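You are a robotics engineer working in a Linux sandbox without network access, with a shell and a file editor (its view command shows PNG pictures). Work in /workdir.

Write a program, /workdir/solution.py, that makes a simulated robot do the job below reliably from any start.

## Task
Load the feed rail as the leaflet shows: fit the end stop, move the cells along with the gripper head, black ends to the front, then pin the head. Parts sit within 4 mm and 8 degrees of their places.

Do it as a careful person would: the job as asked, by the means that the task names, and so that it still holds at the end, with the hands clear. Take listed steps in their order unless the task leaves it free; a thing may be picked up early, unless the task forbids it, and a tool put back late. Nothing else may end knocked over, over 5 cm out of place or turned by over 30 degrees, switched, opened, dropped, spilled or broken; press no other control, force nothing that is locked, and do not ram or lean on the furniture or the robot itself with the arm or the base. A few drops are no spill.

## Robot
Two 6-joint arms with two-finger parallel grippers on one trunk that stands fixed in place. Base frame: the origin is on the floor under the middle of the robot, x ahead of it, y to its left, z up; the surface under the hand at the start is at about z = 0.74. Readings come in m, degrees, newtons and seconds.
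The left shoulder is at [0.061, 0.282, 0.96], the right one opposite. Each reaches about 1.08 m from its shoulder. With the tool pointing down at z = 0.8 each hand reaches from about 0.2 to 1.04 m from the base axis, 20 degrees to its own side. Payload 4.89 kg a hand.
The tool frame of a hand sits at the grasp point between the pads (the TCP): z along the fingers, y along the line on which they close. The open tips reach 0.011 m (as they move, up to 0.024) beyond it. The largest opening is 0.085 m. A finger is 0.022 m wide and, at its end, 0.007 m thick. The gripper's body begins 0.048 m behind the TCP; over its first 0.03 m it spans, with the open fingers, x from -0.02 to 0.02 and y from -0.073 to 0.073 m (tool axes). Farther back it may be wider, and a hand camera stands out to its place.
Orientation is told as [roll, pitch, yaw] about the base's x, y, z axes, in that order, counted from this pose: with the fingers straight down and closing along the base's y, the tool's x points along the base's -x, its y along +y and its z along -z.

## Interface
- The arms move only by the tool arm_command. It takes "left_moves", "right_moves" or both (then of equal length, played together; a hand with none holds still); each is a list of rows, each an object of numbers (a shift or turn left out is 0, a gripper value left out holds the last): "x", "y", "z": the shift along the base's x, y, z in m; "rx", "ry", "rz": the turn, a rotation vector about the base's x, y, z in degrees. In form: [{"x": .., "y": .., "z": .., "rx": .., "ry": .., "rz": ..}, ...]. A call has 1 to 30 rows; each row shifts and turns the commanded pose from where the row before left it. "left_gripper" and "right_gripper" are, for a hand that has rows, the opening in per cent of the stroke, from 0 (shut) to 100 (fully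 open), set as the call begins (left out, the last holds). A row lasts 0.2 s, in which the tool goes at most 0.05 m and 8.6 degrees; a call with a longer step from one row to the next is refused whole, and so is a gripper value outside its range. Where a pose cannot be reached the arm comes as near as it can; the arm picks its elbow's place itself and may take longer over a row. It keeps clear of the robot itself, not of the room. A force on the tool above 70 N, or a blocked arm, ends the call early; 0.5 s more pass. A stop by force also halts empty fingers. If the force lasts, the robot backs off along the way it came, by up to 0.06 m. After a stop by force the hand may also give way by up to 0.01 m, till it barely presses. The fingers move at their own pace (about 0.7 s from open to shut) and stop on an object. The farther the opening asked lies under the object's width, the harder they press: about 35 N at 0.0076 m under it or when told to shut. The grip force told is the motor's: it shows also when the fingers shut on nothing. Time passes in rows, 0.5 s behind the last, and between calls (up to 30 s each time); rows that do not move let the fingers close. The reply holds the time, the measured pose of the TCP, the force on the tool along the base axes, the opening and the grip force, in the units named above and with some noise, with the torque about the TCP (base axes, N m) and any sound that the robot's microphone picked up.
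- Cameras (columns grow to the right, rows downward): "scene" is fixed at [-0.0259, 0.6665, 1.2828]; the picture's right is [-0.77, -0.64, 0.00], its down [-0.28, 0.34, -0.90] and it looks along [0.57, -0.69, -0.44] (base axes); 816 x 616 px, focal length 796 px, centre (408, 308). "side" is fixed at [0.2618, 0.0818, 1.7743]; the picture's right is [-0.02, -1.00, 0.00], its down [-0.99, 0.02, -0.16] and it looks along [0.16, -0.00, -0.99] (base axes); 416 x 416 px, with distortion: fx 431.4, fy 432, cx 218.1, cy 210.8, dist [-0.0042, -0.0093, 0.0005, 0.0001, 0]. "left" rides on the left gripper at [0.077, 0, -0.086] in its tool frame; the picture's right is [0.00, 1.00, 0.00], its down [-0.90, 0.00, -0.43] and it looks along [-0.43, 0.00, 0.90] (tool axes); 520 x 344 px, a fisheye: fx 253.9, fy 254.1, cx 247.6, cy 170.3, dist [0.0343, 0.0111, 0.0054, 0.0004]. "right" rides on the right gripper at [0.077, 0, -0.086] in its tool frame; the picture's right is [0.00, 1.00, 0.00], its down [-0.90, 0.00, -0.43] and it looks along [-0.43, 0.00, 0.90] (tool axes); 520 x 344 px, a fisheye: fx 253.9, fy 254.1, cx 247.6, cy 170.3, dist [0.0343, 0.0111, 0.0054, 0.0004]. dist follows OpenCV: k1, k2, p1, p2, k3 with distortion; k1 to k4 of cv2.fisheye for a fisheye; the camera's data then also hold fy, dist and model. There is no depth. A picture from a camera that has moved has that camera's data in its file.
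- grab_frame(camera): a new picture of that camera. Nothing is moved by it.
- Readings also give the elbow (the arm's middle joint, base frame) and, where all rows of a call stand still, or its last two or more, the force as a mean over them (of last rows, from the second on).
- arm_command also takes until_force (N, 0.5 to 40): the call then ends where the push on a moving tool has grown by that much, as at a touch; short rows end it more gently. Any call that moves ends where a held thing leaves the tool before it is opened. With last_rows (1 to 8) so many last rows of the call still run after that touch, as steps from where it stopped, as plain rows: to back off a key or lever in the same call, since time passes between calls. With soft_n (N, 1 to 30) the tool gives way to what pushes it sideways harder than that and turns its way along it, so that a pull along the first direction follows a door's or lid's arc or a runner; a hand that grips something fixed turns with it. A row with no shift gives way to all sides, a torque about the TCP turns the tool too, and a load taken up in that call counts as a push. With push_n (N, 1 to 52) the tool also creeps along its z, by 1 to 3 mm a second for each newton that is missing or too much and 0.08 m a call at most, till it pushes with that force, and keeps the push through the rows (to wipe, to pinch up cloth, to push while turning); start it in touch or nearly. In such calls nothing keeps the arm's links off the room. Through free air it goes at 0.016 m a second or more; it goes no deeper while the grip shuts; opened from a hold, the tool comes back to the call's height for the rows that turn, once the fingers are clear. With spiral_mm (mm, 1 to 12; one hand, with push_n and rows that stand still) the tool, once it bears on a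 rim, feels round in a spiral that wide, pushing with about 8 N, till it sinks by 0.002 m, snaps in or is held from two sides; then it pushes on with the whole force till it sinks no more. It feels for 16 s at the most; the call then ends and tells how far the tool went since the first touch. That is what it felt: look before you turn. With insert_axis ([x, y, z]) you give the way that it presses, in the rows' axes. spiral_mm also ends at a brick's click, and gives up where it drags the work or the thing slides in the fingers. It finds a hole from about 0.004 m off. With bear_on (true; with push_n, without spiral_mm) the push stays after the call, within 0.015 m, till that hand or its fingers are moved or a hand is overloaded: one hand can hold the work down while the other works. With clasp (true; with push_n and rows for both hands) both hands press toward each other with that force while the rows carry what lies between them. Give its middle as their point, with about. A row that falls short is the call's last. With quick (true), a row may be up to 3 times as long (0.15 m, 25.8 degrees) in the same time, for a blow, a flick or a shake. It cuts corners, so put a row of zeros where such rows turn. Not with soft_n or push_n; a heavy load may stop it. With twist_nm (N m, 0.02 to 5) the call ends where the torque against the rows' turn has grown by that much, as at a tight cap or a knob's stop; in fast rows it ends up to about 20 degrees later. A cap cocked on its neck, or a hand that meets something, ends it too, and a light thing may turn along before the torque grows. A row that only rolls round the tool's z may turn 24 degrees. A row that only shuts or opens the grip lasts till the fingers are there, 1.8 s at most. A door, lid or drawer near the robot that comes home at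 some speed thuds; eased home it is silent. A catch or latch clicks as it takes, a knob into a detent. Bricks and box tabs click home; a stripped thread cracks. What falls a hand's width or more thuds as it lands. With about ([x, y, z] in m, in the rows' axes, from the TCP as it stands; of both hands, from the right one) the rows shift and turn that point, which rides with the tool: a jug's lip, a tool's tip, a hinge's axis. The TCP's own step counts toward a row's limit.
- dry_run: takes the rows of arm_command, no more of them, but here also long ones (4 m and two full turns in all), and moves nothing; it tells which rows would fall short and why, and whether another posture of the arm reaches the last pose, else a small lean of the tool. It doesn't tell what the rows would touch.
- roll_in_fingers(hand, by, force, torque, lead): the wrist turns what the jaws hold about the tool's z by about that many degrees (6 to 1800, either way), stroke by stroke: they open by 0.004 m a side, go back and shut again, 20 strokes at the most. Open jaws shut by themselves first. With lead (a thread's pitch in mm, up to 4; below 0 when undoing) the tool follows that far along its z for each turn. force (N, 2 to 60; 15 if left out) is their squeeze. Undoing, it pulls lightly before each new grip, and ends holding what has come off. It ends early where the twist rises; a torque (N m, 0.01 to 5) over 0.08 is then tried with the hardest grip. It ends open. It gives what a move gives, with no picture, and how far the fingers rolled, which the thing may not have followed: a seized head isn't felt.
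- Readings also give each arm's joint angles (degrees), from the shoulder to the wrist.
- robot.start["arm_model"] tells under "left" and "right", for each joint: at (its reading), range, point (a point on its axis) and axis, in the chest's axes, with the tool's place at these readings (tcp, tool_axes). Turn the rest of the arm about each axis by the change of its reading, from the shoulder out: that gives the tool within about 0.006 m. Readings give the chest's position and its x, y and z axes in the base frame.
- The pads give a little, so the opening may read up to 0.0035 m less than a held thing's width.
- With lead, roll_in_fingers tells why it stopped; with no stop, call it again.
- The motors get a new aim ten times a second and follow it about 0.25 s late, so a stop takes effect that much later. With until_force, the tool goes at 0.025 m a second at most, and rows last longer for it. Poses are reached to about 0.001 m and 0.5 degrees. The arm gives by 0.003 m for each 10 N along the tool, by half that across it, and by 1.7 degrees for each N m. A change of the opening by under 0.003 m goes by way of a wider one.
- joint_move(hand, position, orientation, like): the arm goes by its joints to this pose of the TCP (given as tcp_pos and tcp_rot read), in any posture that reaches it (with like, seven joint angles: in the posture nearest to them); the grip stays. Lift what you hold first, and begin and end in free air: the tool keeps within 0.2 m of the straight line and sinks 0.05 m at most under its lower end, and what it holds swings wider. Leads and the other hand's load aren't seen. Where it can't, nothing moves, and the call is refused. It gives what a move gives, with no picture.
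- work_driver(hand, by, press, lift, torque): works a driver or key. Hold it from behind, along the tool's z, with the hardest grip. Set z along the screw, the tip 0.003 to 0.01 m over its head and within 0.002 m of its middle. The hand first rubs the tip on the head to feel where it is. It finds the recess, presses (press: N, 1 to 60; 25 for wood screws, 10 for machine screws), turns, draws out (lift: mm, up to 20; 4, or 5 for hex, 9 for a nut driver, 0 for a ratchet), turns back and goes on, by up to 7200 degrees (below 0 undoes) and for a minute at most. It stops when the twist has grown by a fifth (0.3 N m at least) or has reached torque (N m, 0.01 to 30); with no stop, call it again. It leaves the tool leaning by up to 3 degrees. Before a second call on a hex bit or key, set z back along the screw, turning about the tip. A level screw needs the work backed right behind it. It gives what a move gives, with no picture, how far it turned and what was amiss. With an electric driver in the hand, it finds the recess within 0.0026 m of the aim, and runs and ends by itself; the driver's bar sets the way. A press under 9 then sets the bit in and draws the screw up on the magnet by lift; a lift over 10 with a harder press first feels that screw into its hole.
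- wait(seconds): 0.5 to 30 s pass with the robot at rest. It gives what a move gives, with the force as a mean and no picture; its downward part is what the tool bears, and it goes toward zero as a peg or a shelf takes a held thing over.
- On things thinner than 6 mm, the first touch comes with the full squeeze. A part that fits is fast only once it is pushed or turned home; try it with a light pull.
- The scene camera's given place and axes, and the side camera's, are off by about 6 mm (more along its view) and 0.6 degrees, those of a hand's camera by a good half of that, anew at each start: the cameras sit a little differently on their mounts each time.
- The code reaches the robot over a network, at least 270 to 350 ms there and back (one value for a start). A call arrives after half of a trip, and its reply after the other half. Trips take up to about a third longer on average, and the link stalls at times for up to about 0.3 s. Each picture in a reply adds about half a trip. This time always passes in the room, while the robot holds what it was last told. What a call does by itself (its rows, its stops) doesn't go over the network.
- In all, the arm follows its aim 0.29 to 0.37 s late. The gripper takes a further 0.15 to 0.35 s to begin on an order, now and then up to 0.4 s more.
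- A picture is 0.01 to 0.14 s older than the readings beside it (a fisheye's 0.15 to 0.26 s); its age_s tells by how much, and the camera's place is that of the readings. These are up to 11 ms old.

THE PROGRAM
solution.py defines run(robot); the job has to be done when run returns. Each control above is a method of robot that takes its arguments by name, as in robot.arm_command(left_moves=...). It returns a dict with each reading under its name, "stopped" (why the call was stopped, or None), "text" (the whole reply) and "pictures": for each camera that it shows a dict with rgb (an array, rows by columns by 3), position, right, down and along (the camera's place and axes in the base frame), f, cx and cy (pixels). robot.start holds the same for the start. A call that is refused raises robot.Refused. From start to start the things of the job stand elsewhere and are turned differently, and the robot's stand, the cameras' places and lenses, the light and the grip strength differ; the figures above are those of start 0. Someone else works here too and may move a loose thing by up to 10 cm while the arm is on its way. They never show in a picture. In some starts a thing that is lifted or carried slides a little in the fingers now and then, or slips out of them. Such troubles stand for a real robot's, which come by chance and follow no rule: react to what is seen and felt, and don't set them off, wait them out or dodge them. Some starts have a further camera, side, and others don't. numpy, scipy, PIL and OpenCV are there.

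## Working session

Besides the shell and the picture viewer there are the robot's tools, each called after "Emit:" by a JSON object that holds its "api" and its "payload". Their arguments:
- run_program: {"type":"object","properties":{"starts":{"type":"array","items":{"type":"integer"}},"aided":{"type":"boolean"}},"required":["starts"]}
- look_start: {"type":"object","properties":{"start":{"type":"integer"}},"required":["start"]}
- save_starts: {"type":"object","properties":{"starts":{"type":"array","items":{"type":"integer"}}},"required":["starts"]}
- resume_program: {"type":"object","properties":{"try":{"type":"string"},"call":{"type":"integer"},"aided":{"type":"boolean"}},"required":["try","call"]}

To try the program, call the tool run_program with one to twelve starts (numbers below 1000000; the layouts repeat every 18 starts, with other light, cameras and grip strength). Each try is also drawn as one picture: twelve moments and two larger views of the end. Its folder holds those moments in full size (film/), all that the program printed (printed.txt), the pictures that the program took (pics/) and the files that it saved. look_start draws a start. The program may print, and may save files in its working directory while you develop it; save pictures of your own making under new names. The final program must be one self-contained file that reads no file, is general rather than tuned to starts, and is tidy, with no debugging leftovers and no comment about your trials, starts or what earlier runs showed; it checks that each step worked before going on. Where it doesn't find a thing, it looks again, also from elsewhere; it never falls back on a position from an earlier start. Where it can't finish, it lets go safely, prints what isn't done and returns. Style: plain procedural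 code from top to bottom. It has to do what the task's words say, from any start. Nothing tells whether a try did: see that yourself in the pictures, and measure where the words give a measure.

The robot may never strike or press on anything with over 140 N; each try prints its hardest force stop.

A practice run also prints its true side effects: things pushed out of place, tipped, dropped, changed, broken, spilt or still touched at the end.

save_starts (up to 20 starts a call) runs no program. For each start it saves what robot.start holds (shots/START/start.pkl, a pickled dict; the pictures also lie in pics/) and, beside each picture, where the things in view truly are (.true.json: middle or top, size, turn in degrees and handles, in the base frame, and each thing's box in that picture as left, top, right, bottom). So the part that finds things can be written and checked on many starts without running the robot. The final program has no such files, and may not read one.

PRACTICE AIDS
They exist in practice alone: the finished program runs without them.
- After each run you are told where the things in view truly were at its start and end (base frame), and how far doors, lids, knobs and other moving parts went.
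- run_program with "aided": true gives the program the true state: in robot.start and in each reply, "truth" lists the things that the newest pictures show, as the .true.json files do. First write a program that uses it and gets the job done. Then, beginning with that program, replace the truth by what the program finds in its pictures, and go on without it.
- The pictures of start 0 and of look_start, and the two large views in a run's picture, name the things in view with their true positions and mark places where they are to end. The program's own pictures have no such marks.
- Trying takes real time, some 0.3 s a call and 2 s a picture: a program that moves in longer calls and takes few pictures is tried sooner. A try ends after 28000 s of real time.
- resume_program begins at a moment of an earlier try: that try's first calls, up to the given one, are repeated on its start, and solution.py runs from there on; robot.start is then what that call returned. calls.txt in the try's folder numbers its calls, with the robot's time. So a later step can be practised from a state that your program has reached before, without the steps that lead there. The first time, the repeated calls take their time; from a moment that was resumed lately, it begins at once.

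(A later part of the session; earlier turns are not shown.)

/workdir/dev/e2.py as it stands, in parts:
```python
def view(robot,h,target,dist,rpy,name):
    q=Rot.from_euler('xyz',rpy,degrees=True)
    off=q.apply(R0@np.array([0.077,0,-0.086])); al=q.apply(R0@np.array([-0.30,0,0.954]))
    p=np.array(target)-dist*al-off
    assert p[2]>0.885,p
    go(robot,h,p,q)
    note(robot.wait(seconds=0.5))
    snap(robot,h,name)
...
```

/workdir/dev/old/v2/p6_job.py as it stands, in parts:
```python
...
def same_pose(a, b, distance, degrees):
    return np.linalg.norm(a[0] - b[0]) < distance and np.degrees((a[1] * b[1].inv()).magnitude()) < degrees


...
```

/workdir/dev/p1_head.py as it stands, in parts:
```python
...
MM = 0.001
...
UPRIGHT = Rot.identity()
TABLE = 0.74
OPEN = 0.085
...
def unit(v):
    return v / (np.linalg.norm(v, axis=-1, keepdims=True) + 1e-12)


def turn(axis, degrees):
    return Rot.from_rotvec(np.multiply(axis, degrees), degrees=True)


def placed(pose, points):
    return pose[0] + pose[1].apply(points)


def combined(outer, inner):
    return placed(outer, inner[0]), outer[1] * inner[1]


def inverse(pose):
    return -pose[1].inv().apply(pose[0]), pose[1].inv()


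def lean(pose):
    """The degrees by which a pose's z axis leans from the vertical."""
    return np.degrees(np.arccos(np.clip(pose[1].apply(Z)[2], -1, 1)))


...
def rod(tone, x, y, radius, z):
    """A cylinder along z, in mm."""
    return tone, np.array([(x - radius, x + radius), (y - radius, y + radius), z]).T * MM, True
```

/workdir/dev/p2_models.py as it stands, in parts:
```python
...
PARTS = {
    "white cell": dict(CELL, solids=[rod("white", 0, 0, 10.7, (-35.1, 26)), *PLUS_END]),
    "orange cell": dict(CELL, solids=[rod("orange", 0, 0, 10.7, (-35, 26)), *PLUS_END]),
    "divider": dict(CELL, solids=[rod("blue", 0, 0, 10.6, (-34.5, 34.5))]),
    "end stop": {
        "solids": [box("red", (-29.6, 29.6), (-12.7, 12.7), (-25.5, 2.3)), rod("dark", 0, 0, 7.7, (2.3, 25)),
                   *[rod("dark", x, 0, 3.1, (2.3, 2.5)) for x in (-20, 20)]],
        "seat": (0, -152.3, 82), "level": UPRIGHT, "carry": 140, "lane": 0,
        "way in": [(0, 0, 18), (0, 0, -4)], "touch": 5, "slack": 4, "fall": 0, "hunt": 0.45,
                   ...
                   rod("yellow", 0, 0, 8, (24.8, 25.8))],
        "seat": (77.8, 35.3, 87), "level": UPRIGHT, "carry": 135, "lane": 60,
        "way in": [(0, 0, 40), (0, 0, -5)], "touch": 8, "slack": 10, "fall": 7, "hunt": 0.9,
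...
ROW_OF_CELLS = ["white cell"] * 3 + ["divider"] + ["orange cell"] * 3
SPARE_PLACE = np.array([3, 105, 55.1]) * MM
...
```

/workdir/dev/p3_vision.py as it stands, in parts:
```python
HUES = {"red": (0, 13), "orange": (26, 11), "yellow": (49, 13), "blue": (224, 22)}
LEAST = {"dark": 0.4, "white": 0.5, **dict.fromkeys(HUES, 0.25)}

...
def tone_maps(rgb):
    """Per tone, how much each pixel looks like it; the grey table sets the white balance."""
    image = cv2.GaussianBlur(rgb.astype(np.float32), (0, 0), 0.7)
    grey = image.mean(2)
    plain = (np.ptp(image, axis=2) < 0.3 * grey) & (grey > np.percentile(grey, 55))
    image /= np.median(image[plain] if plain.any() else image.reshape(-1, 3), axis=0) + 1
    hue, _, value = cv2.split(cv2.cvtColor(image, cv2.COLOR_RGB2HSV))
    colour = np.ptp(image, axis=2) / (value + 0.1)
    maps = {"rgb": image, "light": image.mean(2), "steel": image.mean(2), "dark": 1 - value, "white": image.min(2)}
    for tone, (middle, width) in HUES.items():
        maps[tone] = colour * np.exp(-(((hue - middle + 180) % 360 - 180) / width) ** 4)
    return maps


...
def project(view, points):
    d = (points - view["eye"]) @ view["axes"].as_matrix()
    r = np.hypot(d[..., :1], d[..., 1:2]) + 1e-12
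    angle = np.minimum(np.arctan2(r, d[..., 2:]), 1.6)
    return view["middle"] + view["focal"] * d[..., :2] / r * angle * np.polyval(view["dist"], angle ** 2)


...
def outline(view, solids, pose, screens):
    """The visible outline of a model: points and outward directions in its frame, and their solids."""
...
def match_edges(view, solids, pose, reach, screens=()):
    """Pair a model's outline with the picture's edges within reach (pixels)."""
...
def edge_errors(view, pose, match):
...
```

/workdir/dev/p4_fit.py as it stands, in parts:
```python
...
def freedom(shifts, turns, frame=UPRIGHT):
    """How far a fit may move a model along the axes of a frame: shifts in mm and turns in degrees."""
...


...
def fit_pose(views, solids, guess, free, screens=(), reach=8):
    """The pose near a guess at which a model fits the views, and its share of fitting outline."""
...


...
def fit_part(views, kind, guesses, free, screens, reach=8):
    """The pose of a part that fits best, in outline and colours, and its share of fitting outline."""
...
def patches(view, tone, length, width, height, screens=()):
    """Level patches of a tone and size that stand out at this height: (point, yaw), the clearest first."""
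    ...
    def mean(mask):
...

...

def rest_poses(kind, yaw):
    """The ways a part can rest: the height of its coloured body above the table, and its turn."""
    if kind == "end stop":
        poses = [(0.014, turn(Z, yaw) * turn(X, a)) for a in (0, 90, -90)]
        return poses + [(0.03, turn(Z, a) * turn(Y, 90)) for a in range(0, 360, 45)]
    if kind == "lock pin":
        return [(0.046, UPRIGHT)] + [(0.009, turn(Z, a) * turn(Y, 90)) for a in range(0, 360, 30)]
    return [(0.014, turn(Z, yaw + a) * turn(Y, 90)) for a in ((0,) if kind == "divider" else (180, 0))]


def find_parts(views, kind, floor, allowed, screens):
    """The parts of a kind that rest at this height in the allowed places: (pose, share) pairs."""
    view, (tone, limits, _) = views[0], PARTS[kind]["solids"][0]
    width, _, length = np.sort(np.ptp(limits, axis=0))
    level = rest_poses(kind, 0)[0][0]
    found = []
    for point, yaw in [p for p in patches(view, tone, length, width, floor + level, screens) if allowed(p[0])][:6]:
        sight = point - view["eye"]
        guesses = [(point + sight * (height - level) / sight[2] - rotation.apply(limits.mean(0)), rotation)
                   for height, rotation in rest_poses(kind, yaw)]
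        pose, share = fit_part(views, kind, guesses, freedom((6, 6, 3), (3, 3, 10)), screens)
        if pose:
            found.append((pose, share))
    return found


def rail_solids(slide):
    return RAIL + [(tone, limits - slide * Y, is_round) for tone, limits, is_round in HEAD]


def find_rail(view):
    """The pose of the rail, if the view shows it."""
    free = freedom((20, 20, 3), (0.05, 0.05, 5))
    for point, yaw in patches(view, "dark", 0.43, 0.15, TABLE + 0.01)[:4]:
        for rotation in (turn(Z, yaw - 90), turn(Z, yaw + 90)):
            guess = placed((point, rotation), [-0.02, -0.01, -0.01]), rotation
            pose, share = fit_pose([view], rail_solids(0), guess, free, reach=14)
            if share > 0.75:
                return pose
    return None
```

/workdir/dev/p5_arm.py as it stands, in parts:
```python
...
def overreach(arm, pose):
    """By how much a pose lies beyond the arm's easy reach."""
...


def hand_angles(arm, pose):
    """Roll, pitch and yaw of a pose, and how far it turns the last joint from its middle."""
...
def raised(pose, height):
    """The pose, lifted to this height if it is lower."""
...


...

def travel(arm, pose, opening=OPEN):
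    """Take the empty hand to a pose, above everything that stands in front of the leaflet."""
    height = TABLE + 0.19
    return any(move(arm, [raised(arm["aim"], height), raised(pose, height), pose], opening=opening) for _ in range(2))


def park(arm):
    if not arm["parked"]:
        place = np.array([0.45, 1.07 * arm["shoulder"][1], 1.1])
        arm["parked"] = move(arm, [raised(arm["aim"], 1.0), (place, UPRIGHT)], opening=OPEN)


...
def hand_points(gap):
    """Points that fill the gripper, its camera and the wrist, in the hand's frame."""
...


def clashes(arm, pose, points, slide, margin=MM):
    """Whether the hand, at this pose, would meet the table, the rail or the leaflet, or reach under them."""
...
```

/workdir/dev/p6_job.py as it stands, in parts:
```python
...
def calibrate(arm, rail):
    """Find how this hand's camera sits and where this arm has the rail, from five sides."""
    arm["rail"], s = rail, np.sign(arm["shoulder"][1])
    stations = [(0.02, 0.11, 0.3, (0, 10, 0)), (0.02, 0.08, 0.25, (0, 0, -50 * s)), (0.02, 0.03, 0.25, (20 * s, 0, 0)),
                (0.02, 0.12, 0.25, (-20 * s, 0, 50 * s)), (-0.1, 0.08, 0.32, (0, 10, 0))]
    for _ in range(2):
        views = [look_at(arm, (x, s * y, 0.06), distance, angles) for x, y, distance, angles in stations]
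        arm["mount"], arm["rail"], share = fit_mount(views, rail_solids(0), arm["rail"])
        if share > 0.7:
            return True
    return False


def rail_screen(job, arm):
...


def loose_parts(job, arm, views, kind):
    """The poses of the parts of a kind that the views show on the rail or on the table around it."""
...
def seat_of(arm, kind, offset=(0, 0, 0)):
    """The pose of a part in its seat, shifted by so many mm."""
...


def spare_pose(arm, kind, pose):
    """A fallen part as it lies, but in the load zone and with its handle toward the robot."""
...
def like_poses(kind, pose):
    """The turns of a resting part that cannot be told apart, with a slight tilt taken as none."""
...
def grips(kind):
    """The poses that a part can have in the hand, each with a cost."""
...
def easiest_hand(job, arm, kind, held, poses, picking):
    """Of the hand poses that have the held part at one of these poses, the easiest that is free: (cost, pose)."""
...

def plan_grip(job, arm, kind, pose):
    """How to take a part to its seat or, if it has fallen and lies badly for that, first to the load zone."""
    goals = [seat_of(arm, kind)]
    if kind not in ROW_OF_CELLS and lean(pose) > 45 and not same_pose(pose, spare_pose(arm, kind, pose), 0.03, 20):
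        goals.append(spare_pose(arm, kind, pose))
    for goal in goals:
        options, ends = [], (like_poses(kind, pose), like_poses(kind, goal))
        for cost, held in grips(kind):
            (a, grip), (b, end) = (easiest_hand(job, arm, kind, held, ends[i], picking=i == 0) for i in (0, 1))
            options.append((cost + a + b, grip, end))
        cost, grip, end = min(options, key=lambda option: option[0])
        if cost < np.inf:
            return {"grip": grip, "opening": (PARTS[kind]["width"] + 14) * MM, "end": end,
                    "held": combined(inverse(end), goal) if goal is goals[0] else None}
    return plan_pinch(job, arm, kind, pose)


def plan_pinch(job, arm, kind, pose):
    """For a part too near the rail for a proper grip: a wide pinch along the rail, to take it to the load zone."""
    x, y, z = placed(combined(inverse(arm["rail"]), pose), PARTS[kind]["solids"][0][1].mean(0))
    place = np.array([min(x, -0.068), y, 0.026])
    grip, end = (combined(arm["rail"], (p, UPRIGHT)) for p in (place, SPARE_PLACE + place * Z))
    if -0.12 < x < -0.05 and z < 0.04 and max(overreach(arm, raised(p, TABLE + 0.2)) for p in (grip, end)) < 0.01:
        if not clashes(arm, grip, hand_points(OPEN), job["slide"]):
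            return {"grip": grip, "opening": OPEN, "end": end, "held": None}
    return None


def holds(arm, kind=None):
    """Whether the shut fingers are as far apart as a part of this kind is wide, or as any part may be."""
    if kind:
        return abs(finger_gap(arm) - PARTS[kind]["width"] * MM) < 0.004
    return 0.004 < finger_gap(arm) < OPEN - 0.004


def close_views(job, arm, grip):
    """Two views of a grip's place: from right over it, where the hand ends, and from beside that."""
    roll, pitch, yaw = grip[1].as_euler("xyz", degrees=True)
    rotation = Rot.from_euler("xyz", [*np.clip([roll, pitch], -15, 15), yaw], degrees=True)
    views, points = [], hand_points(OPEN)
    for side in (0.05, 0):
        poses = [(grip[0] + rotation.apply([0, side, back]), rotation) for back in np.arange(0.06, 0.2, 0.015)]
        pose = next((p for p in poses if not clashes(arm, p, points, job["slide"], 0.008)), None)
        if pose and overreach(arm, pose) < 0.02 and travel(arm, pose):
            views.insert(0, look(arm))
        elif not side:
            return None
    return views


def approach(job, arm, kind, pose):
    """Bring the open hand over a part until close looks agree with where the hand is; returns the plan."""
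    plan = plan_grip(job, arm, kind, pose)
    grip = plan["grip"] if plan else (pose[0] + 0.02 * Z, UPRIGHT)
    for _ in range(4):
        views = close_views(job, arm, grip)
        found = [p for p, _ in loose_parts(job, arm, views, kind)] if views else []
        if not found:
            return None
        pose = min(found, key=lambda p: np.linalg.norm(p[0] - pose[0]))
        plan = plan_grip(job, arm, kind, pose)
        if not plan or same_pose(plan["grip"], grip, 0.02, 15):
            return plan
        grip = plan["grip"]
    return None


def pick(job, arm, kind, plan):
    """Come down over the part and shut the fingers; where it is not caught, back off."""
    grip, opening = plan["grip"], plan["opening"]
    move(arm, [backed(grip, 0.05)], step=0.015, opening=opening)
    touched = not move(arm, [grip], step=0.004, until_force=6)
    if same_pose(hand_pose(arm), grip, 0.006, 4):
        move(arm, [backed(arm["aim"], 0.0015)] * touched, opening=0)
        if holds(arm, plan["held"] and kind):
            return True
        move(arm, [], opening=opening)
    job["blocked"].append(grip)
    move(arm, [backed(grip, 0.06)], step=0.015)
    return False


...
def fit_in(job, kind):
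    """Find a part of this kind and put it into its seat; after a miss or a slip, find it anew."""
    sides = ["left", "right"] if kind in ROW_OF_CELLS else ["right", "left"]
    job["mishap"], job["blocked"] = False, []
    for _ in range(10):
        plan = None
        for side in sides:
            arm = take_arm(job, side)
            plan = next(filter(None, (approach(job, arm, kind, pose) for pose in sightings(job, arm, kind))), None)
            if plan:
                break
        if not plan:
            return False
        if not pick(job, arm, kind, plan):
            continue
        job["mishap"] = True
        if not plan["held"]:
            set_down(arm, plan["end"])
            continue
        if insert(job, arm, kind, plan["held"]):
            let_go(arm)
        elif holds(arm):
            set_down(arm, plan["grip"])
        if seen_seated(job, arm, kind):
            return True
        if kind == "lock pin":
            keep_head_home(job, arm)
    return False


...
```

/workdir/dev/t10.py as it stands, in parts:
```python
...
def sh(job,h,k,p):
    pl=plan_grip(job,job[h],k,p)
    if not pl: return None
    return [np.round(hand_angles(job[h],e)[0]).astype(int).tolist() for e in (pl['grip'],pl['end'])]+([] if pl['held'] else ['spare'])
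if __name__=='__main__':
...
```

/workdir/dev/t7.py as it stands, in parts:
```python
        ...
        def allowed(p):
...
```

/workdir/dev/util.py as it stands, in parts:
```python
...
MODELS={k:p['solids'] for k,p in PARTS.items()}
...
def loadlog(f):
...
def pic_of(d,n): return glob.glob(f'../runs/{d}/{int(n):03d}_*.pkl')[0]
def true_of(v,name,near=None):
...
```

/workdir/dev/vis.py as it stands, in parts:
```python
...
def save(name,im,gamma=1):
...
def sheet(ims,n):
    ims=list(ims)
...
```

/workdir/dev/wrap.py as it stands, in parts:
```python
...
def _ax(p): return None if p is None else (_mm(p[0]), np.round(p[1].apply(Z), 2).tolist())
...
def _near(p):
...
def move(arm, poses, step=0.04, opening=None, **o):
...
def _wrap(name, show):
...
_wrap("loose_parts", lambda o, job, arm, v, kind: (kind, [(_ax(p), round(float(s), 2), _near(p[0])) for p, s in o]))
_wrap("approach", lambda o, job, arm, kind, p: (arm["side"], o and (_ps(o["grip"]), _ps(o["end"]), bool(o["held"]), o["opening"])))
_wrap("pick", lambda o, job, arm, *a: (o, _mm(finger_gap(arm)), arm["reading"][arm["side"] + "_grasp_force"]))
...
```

View /workdir/v/a.png

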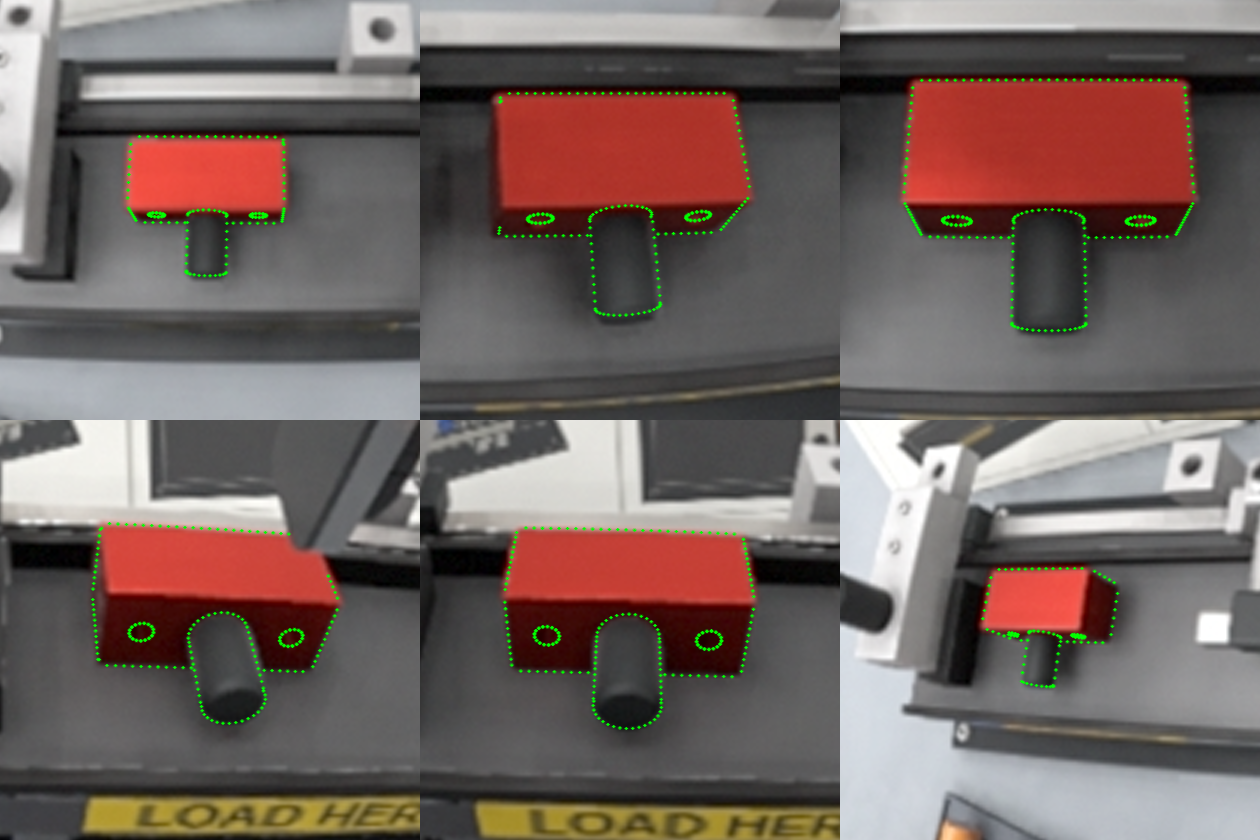

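```bash
cd /workdir/dev; export OMP_NUM_THREADS=1; python - <<'E'
def sub(f,a,b):
    s=open(f).read(); assert s.count(a)==1,(f,a,s.count(a)); open(f,'w').write(s.replace(a,b))
f='p2_models.py'
sub(f,'rod("dark", 0, 0, 7.7, (2.3, 25))','rod("black", 0, 0, 7.7, (2.3, 25))')
sub(f,'rod("dark", x, 0, 3.1, (2.3, 2.5))','rod("black", x, 0, 3.1, (2.3, 2.5))')
sub(f,'"carry": 140','"carry": 106')
sub(f,'"carry": 135','"carry": 128')
f='p3_vision.py'
sub(f,'LEAST = {"dark": 0.4,','LEAST = {"dark": 0.4, "black": 0.4,')
sub(f,'''    return maps
''','''    return dict(maps, black=maps["dark"] - maps["red"])
''')
f='p4_fit.py'
s=open(f).read()
i=s.index('def rest_poses'); j=s.index('def rail_solids')
s=s[:i]+'''def rest_poses(kind, yaw):
    """The ways a part can rest: the height of its coloured body above the table, and its turn."""
    if kind == "end stop":
        poses = [(0.014, turn(Z, yaw) * turn(X, a)) for a in (0, 90, -90)]
        poses += [(0.031, turn(Z, yaw + a) * turn(Y, 134)) for a in (0, 180)]
        return poses + [(0.03, turn(Z, a) * turn(Y, 90)) for a in range(0, 360, 45)]
    if kind == "lock pin":
        poses = [(0.046, UPRIGHT), (0.01, turn(Y, 180))]
        return poses + [(0.009, turn(Z, a) * turn(Y, 90)) for a in range(0, 360, 30)]
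    return [(0.014, turn(Z, yaw + a) * turn(Y, 90)) for a in ((0,) if kind == "divider" else (180, 0))]


def body_middle(kind, pose):
    return placed(pose, PARTS[kind]["solids"][0][1].mean(0))


def find_parts(views, kind, floor, allowed, screens):
    """The parts of a kind that rest at this height in the allowed places: (pose, share) pairs."""
    view, (tone, limits, _) = views[0], PARTS[kind]["solids"][0]
    width, _, length = np.sort(np.ptp(limits, axis=0))
    level = rest_poses(kind, 0)[0][0]
    found = []
    for point, yaw in [p for p in patches(view, tone, length, width, floor + level, screens) if allowed(p[0])][:6]:
        sight = point - view["eye"]
        guesses = [(point + sight * (height - level) / sight[2] - rotation.apply(limits.mean(0)), rotation)
                   for height, rotation in rest_poses(kind, yaw)]
        found.append(fit_part(views, kind, guesses, AT_REST, screens))
    return [part for part in found if part[0]]


def refit_part(views, kind, pose, screens):
    """A part that was seen at about this pose, tried in all the ways it can rest there: (pose, share)."""
    limits = PARTS[kind]["solids"][0][1]
    x, y, _ = pose[1].apply(X if kind == "end stop" else Z)
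    rotations = [pose[1]] + [rotation for _, rotation in rest_poses(kind, np.degrees(np.arctan2(y, x)))]
    guesses = [(body_middle(kind, pose) - rotation.apply(limits.mean(0)), rotation) for rotation in rotations]
    return fit_part(views, kind, guesses, AT_REST, screens)


'''+s[j:]
s=s.replace('AT_REST','freedom((6, 6, 3), (3, 3, 10))')
open(f,'w').write(s)

f='p5_arm.py'
sub(f,'''def travel(arm, pose, opening=OPEN):''','''def overhead(arm, pose, height):
    """The pose, lifted to this height and drawn toward the shoulder where that would be out of reach."""
    position, rotation = raised(pose, height)
    inward = unit((arm["shoulder"] - position) * [1, 1, 0])
    return position + inward * max(overreach(arm, (position, rotation)), 0), rotation


def travel(arm, pose, opening=OPEN):''')
sub(f,'''    height = TABLE + 0.19
    return any(move(arm, [raised(arm["aim"], height), raised(pose, height), pose], opening=opening) for _ in range(2))
''','''    for _ in range(2):
        if move(arm, [*(overhead(arm, p, TABLE + 0.19) for p in (arm["aim"], pose)), pose], opening=opening):
            return True
    return False
''')
sub(f,'''        arm["parked"] = move(arm, [raised(arm["aim"], 1.0), (place, UPRIGHT)], opening=OPEN)''','''        arm["parked"] = move(arm, [overhead(arm, arm["aim"], 1.0), (place, UPRIGHT)], opening=OPEN)''')

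f='p6_job.py'
s=open(f).read()
i=s.index('def plan_pinch'); j=s.index('def holds')
s=s[:i]+'''def plan_pinch(job, arm, kind, pose):
    """Where no proper grip can be had: a wide pinch that takes the part to the load zone and tips it if upturned."""
    x, y, z = placed(inverse(arm["rail"]), body_middle(kind, pose))
    ahead, points = np.degrees(np.arctan2(*pose[1].apply(Z)[1::-1])), hand_points(OPEN)
    place = np.array([min(x, -0.068) if x < -0.05 else x, y, max(z + 0.012, 0.026)])
    end = combined(arm["rail"], (SPARE_PLACE + 0.026 * Z, turn(Y, -45 if lean(pose) > 110 else 0)))
    for yaw in (ahead, ahead + 180, 0):
        grip = combined(arm["rail"], (place, turn(Z, yaw)))
        if abs(hand_angles(arm, grip)[1]) < 170 and not clashes(arm, grip, points, job["slide"]):
            if max(overreach(arm, raised(p, TABLE + 0.2)) for p in (grip, end)) < 0.01:
                return {"grip": grip, "opening": OPEN, "end": end, "held": None}
    return None


'''+s[j:]
open(f,'w').write(s)
sub(f,'''    if kind not in ROW_OF_CELLS and lean(pose) > 45 and not same_pose(pose, spare_pose(arm, kind, pose), 0.03, 20):
        goals.append(spare_pose(arm, kind, pose))
''','''    if kind not in ROW_OF_CELLS and 45 < lean(pose) < 110:
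        goals.append(spare_pose(arm, kind, pose))
        if same_pose(pose, goals[1], 0.02, 10):
            return plan_move(job, arm, kind, pose, goals[0])
''') if 0 else None
s=open(f).read()
i=s.index('def plan_grip'); j=s.index('def plan_pinch')
s=s[:i]+'''def plan_move(job, arm, kind, pose, goal):
    """The easiest grip by which a part is taken from a pose to a goal, with the hand's pose at both ends."""
    options, ends = [], (like_poses(kind, pose), like_poses(kind, goal))
    for cost, held in grips(kind):
        (a, grip), (b, end) = (easiest_hand(job, arm, kind, held, ends[i], picking=i == 0) for i in (0, 1))
        options.append((cost + a + b, grip, end))
    cost, grip, end = min(options, key=lambda option: option[0])
    return {"grip": grip, "opening": (PARTS[kind]["width"] + 14) * MM, "end": end} if cost < np.inf else None


'''+s[j:]
s=s.replace(''', "end": end, "held": None}''',''', "end": end}''')
s=s.replace('''def holds(arm''','''def plan_grip(job, arm, kind, pose):
    """How to take a part to its seat ("held" is then its pose in the hand), else to the load zone."""
    plan = plan_move(job, arm, kind, pose, seat_of(arm, kind))
    if plan:
        return dict(plan, held=combined(inverse(plan["end"]), seat_of(arm, kind)))
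    if kind not in ROW_OF_CELLS and 45 < lean(pose) < 110:
        if same_pose(pose, spare_pose(arm, kind, pose), 0.02, 10):
            return None
        plan = plan_move(job, arm, kind, pose, spare_pose(arm, kind, pose))
    return plan or plan_pinch(job, arm, kind, pose)


def holds(arm''')
s=s.replace('holds(arm, plan["held"] and kind)','holds(arm, kind if "held" in plan else None)').replace('if not plan["held"]:','if "held" not in plan:')
open(f,'w').write(s)
sub(f,'''    roll, pitch, yaw = grip[1].as_euler("xyz", degrees=True)
    rotation = Rot.from_euler("xyz", [*np.clip([roll, pitch], -15, 15), yaw], degrees=True)
''','''    rotation = grip[1] if lean(grip) < 35 else turn(Z, hand_angles(arm, grip)[0][2])
''')
sub(f,'''        found = [p for p, _ in loose_parts(job, arm, views, kind)] if views else []
        if not found:
            return None
        pose = min(found, key=lambda p: np.linalg.norm(p[0] - pose[0]))
''','''        if not views:
            return None
        found = loose_parts(job, arm, views, kind) + [refit_part(views, kind, pose, rail_screen(job, arm))]
        found = [(np.linalg.norm(body_middle(kind, p) - body_middle(kind, pose)) - 0.1 * s, p) for p, s in found if p]
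        if not found:
            return None
        pose = min(found, key=lambda part: part[0])[1]
''')
sub('wrap.py','bool(o["held"])','"held" in o')
sub('wrap.py','''_wrap("approach"''','''_wrap("refit_part", lambda o, *a: (o[0] and (_ax(o[0]), round(float(o[1]), 2), _near(o[0][0]))))
_wrap("approach"''')
sub('t10.py',"pl['held']","'held' in pl")
E
cat > s3.py <<'E'
from util import *
import time
for run,ns in (('015_start3',(22,(24,23),(28,27),29,33,(26,25))),('015_start0',(19,(21,20),27,34,(36,35))),('015_start1',(22,(24,23),(31,30)))):
  prev=None
  for n in ns:
    vs=[loadlog(pic_of(run,k)) for k in np.atleast_1d(n)]; v=vs[0]; t=true_of(v,'end stop')
    job={'slide':0,'mishap':True}; arm={'rail':v['rail']}; t0=time.time()
    F=loose_parts(job,arm,vs,'end stop')
    if len(vs)>1 and prev: F.append(refit_part(vs,'end stop',prev,rail_screen(job,arm)))
    F=[f for f in F if f[0]]
    if F: prev=max(F,key=lambda f:f[1])[0]
    print(run,n,t['tilt'],[(np.round((p[0]-t['centre'])*1000).tolist(),round(lean(p)),round(float(s),2)) for p,s in F],round(time.time()-t0,1))
old=[(('dark' if t=='black' else t),l,r) for t,l,r in MODELS['end stop']]
for name,m in (('old',old),('new',MODELS['end stop'])):
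  E=[]
  for f in sorted(glob.glob('../runs/012_*/01[3-6]_see_held.pkl')):
    v=loadlog(f); t=true_of(v,'end stop')
    if np.linalg.norm(np.array(t['centre'])-v['handpose'][0])>0.05: continue
    p=(np.array(t['centre'])+[0,0.001,0],turn(Z,t['yaw']+90))
    q,s=fit_pose([v],m,p,freedom((3,.5,3),(.7,4,3),v['handpose'][1]))
    E.append([*(q[0]-p[0])*1000,*(q[1]*p[1].inv()).as_rotvec(degrees=True),s])
  print(name,len(E),np.round(np.mean(E,0),2),np.round(np.std(E,0),2))
E
python s3.py
```

```text
015_start3 22 90 [([26.0, 1.0, -0.0], 90, 0.67)] 1.1
015_start3 (24, 23) 90 [([25.0, 1.0, 0.0], 90, 0.66), ([25.0, 1.0, 0.0], 90, 0.66)] 2.8
015_start3 (28, 27) 90 [([2.0, 1.0, -0.0], 90, 0.75)] 3.7
015_start3 29 90 [([1.0, -2.0, 3.0], 92, 0.69), ([27.0, 7.0, -5.0], 91, 0.62)] 1.4
015_start3 33 90 [([25.0, 1.0, 1.0], 89, 0.68)] 0.9
015_start3 (26, 25) 90 [([2.0, 1.0, 0.0], 90, 0.95), ([2.0, 1.0, 0.0], 90, 0.95)] 2.6
015_start0 19 134 [([-17.0, -6.0, -2.0], 96, 0.69)] 1.4
015_start0 (21, 20) 134 [([1.0, 1.0, -0.0], 135, 0.75)] 4.6
015_start0 27 134 [([1.0, -1.0, 0.0], 135, 0.91)] 1.3
015_start0 34 134 [([-9.0, -9.0, -14.0], 90, 0.65)] 0.8
015_start0 (36, 35) 134 [([0.0, 0.0, -0.0], 135, 0.91)] 3.5
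015_start1 22 88 [([1.0, 1.0, -3.0], 85, 0.83)] 0.8
015_start1 (24, 23) 88 [([-2.0, -20.0, -4.0], 103, 0.55), ([0.0, -1.0, -1.0], 89, 0.79)] 2.6
015_start1 (31, 30) 88 [([0.0, -1.0, -0.0], 88, 0.81)] 2.6
old 19 [-1.05 -0.01 -0.7  -0.16  0.11  0.28  0.91] [1.09 0.58 0.56 0.36 0.36 0.46 0.02]
new 19 [-1.04 -0.04 -0.71 -0.18  0.11  0.21  0.9 ] [1.08 0.58 0.54 0.36 0.36 0.43 0.03]
```

```bash
cd /workdir/dev; export OMP_NUM_THREADS=1; cat > s1.py <<'E'
from util import *
ims=[]
for n in (22,23,24,28):
  v=loadlog(pic_of('015_start3',n)); scr=[(rail_solids(0),v['rail'])]; m=MODELS['end stop']
  for p in ((np.array([485.1,107.4,809.0])*MM,turn(Z,-90)*turn(X,90)),(np.array([508.3,107.4,809.0])*MM,turn(Z,90)*turn(X,90))):
    q,s=fit_pose([v],m,p,freedom((6,6,3),(3,3,10)),scr)
    pts,_,own=outline(v,m,q,scr); M=match_edges(v,m,q,2,scr); e=edge_errors(v,q,M); ok=np.abs(e)<1.2
    print(n,round(s,2),[(int((ok&(M['owner']==i)).sum()),int((M['owner']==i).sum()),int((own==i).sum())) for i in range(4)])
    im=cv2.resize((255*(v['rgb']/255.)**0.6).astype(np.uint8),None,fx=4,fy=4,interpolation=cv2.INTER_CUBIC)
    for u in project(v,placed(q,pts)): cv2.circle(im,tuple(((u+.5)*4).astype(int).tolist()),2,(0,0,255),-1)
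    for u in project(v,placed(q,M['points'][ok])): cv2.circle(im,tuple(((u+.5)*4).astype(int).tolist()),2,(0,255,0),-1)
    c=(project(v,body_middle('end stop',q))*4).astype(int); im=np.pad(im,((300,300),(300,300),(0,0)))[c[1]+60:c[1]+520,c[0]+70:c[0]+530]
    ims.append(im[::-1,::-1])
save('a',sheet(ims[2:],2))
E
python s1.py
```

```text
22 0.8 [(44, 62, 62), (25, 32, 36), (6, 9, 15), (4, 7, 16)]
22 0.66 [(60, 66, 66), (1, 10, 23), (0, 0, 0), (0, 0, 0)]
23 0.41 [(57, 63, 63), (16, 30, 56), (0, 17, 34), (0, 15, 32)]
23 0.66 [(68, 75, 81), (3, 16, 26), (0, 0, 0), (0, 0, 0)]
24 0.57 [(107, 107, 107), (32, 59, 64), (0, 16, 36), (0, 17, 36)]
24 0.69 [(107, 108, 116), (0, 0, 35), (0, 0, 0), (0, 0, 0)]
28 0.84 [(90, 90, 90), (53, 54, 58), (16, 16, 34), (26, 26, 34)]
28 0.82 [(93, 93, 100), (3, 8, 14), (0, 0, 0), (0, 0, 0)]
```

View /workdir/v/a.png

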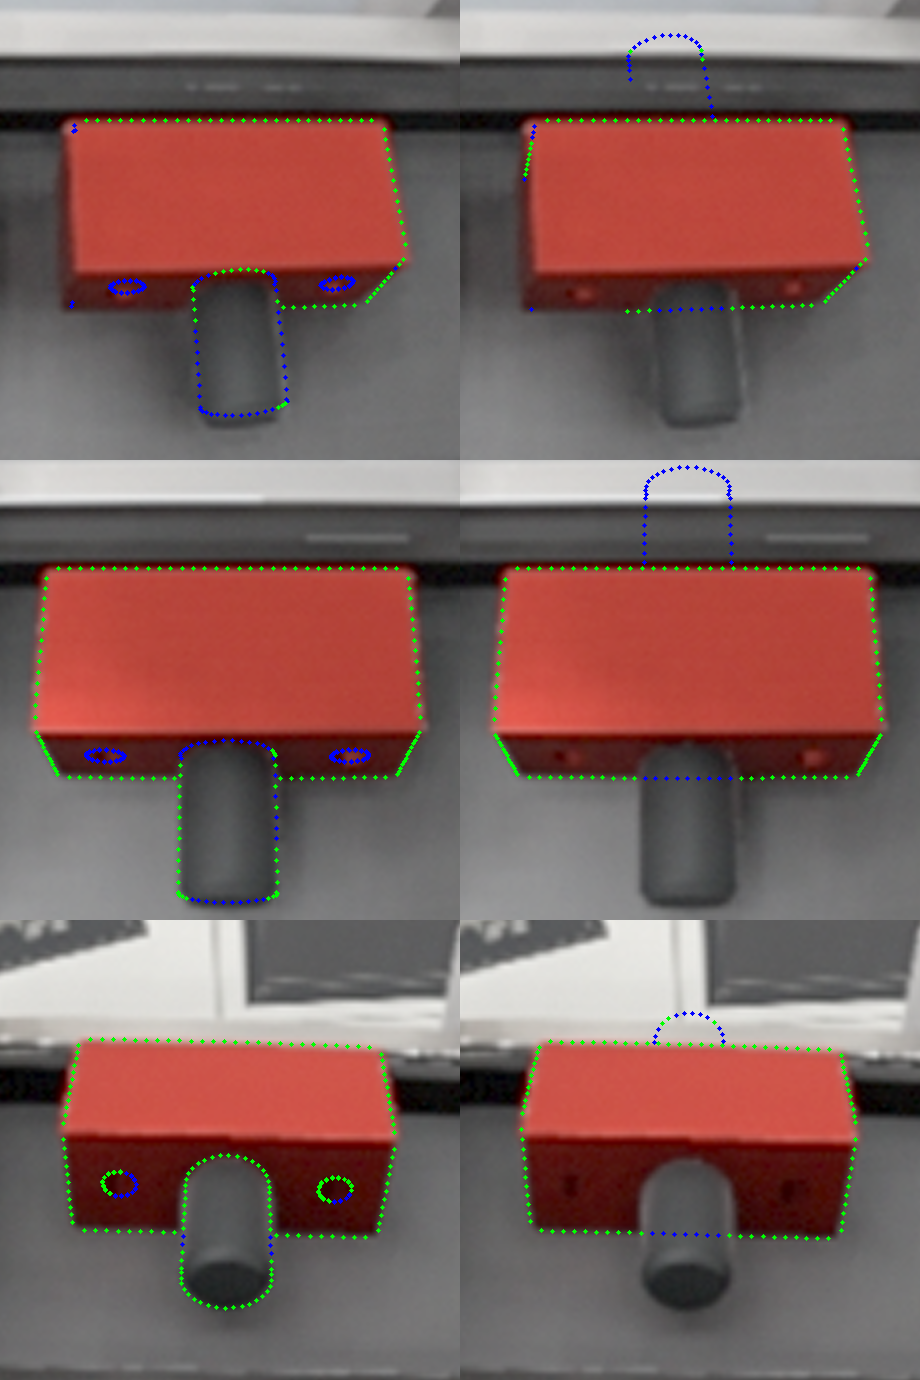

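```bash
cd /workdir/dev; wc -l p*.py; cat build.sh; cat p1_head.py p2_models.py
```

```text
   58 p1_head.py
   56 p2_models.py
  171 p3_vision.py
  149 p4_fit.py
  128 p5_arm.py
  417 p6_job.py
  979 total
#!/bin/bash
cd /workdir/dev; cat p[1-6]_*.py > ../solution.py; [ -n "$1" ] && cat wrap.py >> ../solution.py
[ "$1" = stress ] && { echo "MODE, TILT, SEED = '$2', $3, ${4:-0}" >> ../solution.py; cat stress.py >> ../solution.py; }
python -c "import ast;ast.parse(open('../solution.py').read())"; wc -l ../solution.py
"""Load the feed rail: end stop, 3 white cells, divider, 3 orange cells, lock pin.

Everything is found with the two hand cameras, by fitting simple solid models
to the edges in their pictures. A pose is a pair (position, Rotation).
"""
import cv2
import numpy as np
from scipy import fft
from scipy.optimize import least_squares
from scipy.spatial.transform import Rotation as Rot

MM = 0.001
X, Y, Z = np.eye(3)
UPRIGHT = Rot.identity()
TABLE = 0.74
OPEN = 0.085
CAMERA = np.array([-0.077, 0, 0.086])


def unit(v):
    return v / (np.linalg.norm(v, axis=-1, keepdims=True) + 1e-12)


def turn(axis, degrees):
    return Rot.from_rotvec(np.multiply(axis, degrees), degrees=True)


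def placed(pose, points):
    return pose[0] + pose[1].apply(points)


def combined(outer, inner):
    return placed(outer, inner[0]), outer[1] * inner[1]


def inverse(pose):
    return -pose[1].inv().apply(pose[0]), pose[1].inv()


def lean(pose):
    """The degrees by which a pose's z axis leans from the vertical."""
    return np.degrees(np.arccos(np.clip(pose[1].apply(Z)[2], -1, 1)))


def same_pose(a, b, distance, degrees):
    return np.linalg.norm(a[0] - b[0]) < distance and np.degrees((a[1] * b[1].inv()).magnitude()) < degrees


def box(tone, x, y, z):
    """A block between the given limits, in mm."""
    return tone, np.array([x, y, z]).T * MM, False


def rod(tone, x, y, radius, z):
    """A cylinder along z, in mm."""
    return tone, np.array([(x - radius, x + radius), (y - radius, y + radius), z]).T * MM, True


RAIL = [
    box("dark", (-55, 96), (-205, 225), (5.4, 5.8)),
    box("dark", (-41.4, 66.3), (-180, 210), (41.7, 55.1)),
    box("dark", (-41.6, -36.6), (-179.5, 210), (55.1, 61)),
    box("dark", (36.6, 41.6), (-179, 210), (55.1, 67.7)),
    box("light", (66.5, 90.5), (22.3, 47.7), (8, 75)),
    rod("dark", 78, 35, 5.3, (74.9, 75.1)),
    box("light", (52, 62), (15, 163), (62.2, 62.4)),
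    box("light", (46, 66), (4.3, 12.2), (73.5, 73.7)),
    *[rod("light", x, y, 4.6, (9.7, 9.9)) for x in (-45, 86) for y in (-193, 213)],
    box("skip", (-7, 7), (-128, 10), (80, 90)),
    *[box("skip", (-11, 11), (y - 11, y + 11), (88, 105)) for y in (-21, -97)],
    *[box("skip", (11, 44), (y - 6, y + 6), (92, 103)) for y in (-21, -97)],
    *[box("skip", (44, 65), (y - 11, y + 11), (55, 114)) for y in (-21, -97)],
]
HEAD = [
    box("light", (-21.7, 63), (168.3, 199.7), (78, 104.3)),
    box("light", (63, 90.6), (171, 197.5), (80, 92)),
    rod("dark", 0, 184, 10.7, (106, 135.2)),
    rod("dark", 78, 184, 4.7, (91.9, 92.1)),
    *[rod("dark", x, 184, 1.7, (108, 108.2)) for x in (32, 52)],
    box("dark", (-27, 27), (160, 182.5), (58, 78)),
    box("skip", (45, 69), (166, 202), (58, 78)),
]
LEAFLET = [box("skip", (120, 400), (-300, 300), (0, 70)), box("skip", (160, 400), (-300, 300), (0, 270))]
PLUS_END = [rod("dark", 0, 0, 10.2, (26, 34.4)), rod("light", 0, 0, 4.1, (34.9, 35.1))]

# For each part, in mm: its shape; its seat in the rail's frame; the height and the lane beside the seat in
# which it is carried; the way into the seat, the force that ends it, how far above the seat the hand may
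# stop, what share of that the part falls by itself and how far apart further tries lie; its width; the
# level of the finger tips on it at 0, 45 and 90 degrees; and the degrees by which it may turn between them.
CELL = {"seat": (0, 85, 66.6), "level": turn(Y, -90), "carry": 100, "lane": 0,
        "way in": [(-3, 0, 17), (0.8, 0, 6), (0.5, 0, -3)], "touch": 4, "slack": 2.3, "fall": 0, "hunt": 0.7,
        "width": 21.2, "tips": (-7.5, 0, 0), "play": (3, 4, 0.7)}
PARTS = {
    "white cell": dict(CELL, solids=[rod("white", 0, 0, 10.7, (-35.1, 26)), *PLUS_END]),
    "orange cell": dict(CELL, solids=[rod("orange", 0, 0, 10.7, (-35, 26)), *PLUS_END]),
    "divider": dict(CELL, solids=[rod("blue", 0, 0, 10.6, (-34.5, 34.5))]),
    "end stop": {
        "solids": [box("red", (-29.6, 29.6), (-12.7, 12.7), (-25.5, 2.3)), rod("black", 0, 0, 7.7, (2.3, 25)),
                   *[rod("black", x, 0, 3.1, (2.3, 2.5)) for x in (-20, 20)]],
        "seat": (0, -152.3, 82), "level": UPRIGHT, "carry": 106, "lane": 0,
        "way in": [(0, 0, 18), (0, 0, -4)], "touch": 5, "slack": 4, "fall": 0, "hunt": 0.45,
        "width": 16, "tips": (5.3, 11.5, 15), "play": (0.7, 4, 3)},
    "lock pin": {
        "solids": [rod("yellow", 0, 0, 9, (7, 24.8)), rod("steel", 0, 0, 4, (-23.5, 7)),
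                   rod("yellow", 0, 0, 8, (24.8, 25.8))],
        "seat": (77.8, 35.3, 87), "level": UPRIGHT, "carry": 128, "lane": 60,
        "way in": [(0, 0, 40), (0, 0, -5)], "touch": 8, "slack": 10, "fall": 7, "hunt": 0.9,
        "width": 18, "tips": (9.4, 12.5, 16.5), "play": (0.7, 1, 0.7)},
}
ROW_OF_CELLS = ["white cell"] * 3 + ["divider"] + ["orange cell"] * 3
SPARE_PLACE = np.array([3, 105, 55.1]) * MM
KNOB, STROKE = np.array([0, 184, 133]) * MM, 0.149
```

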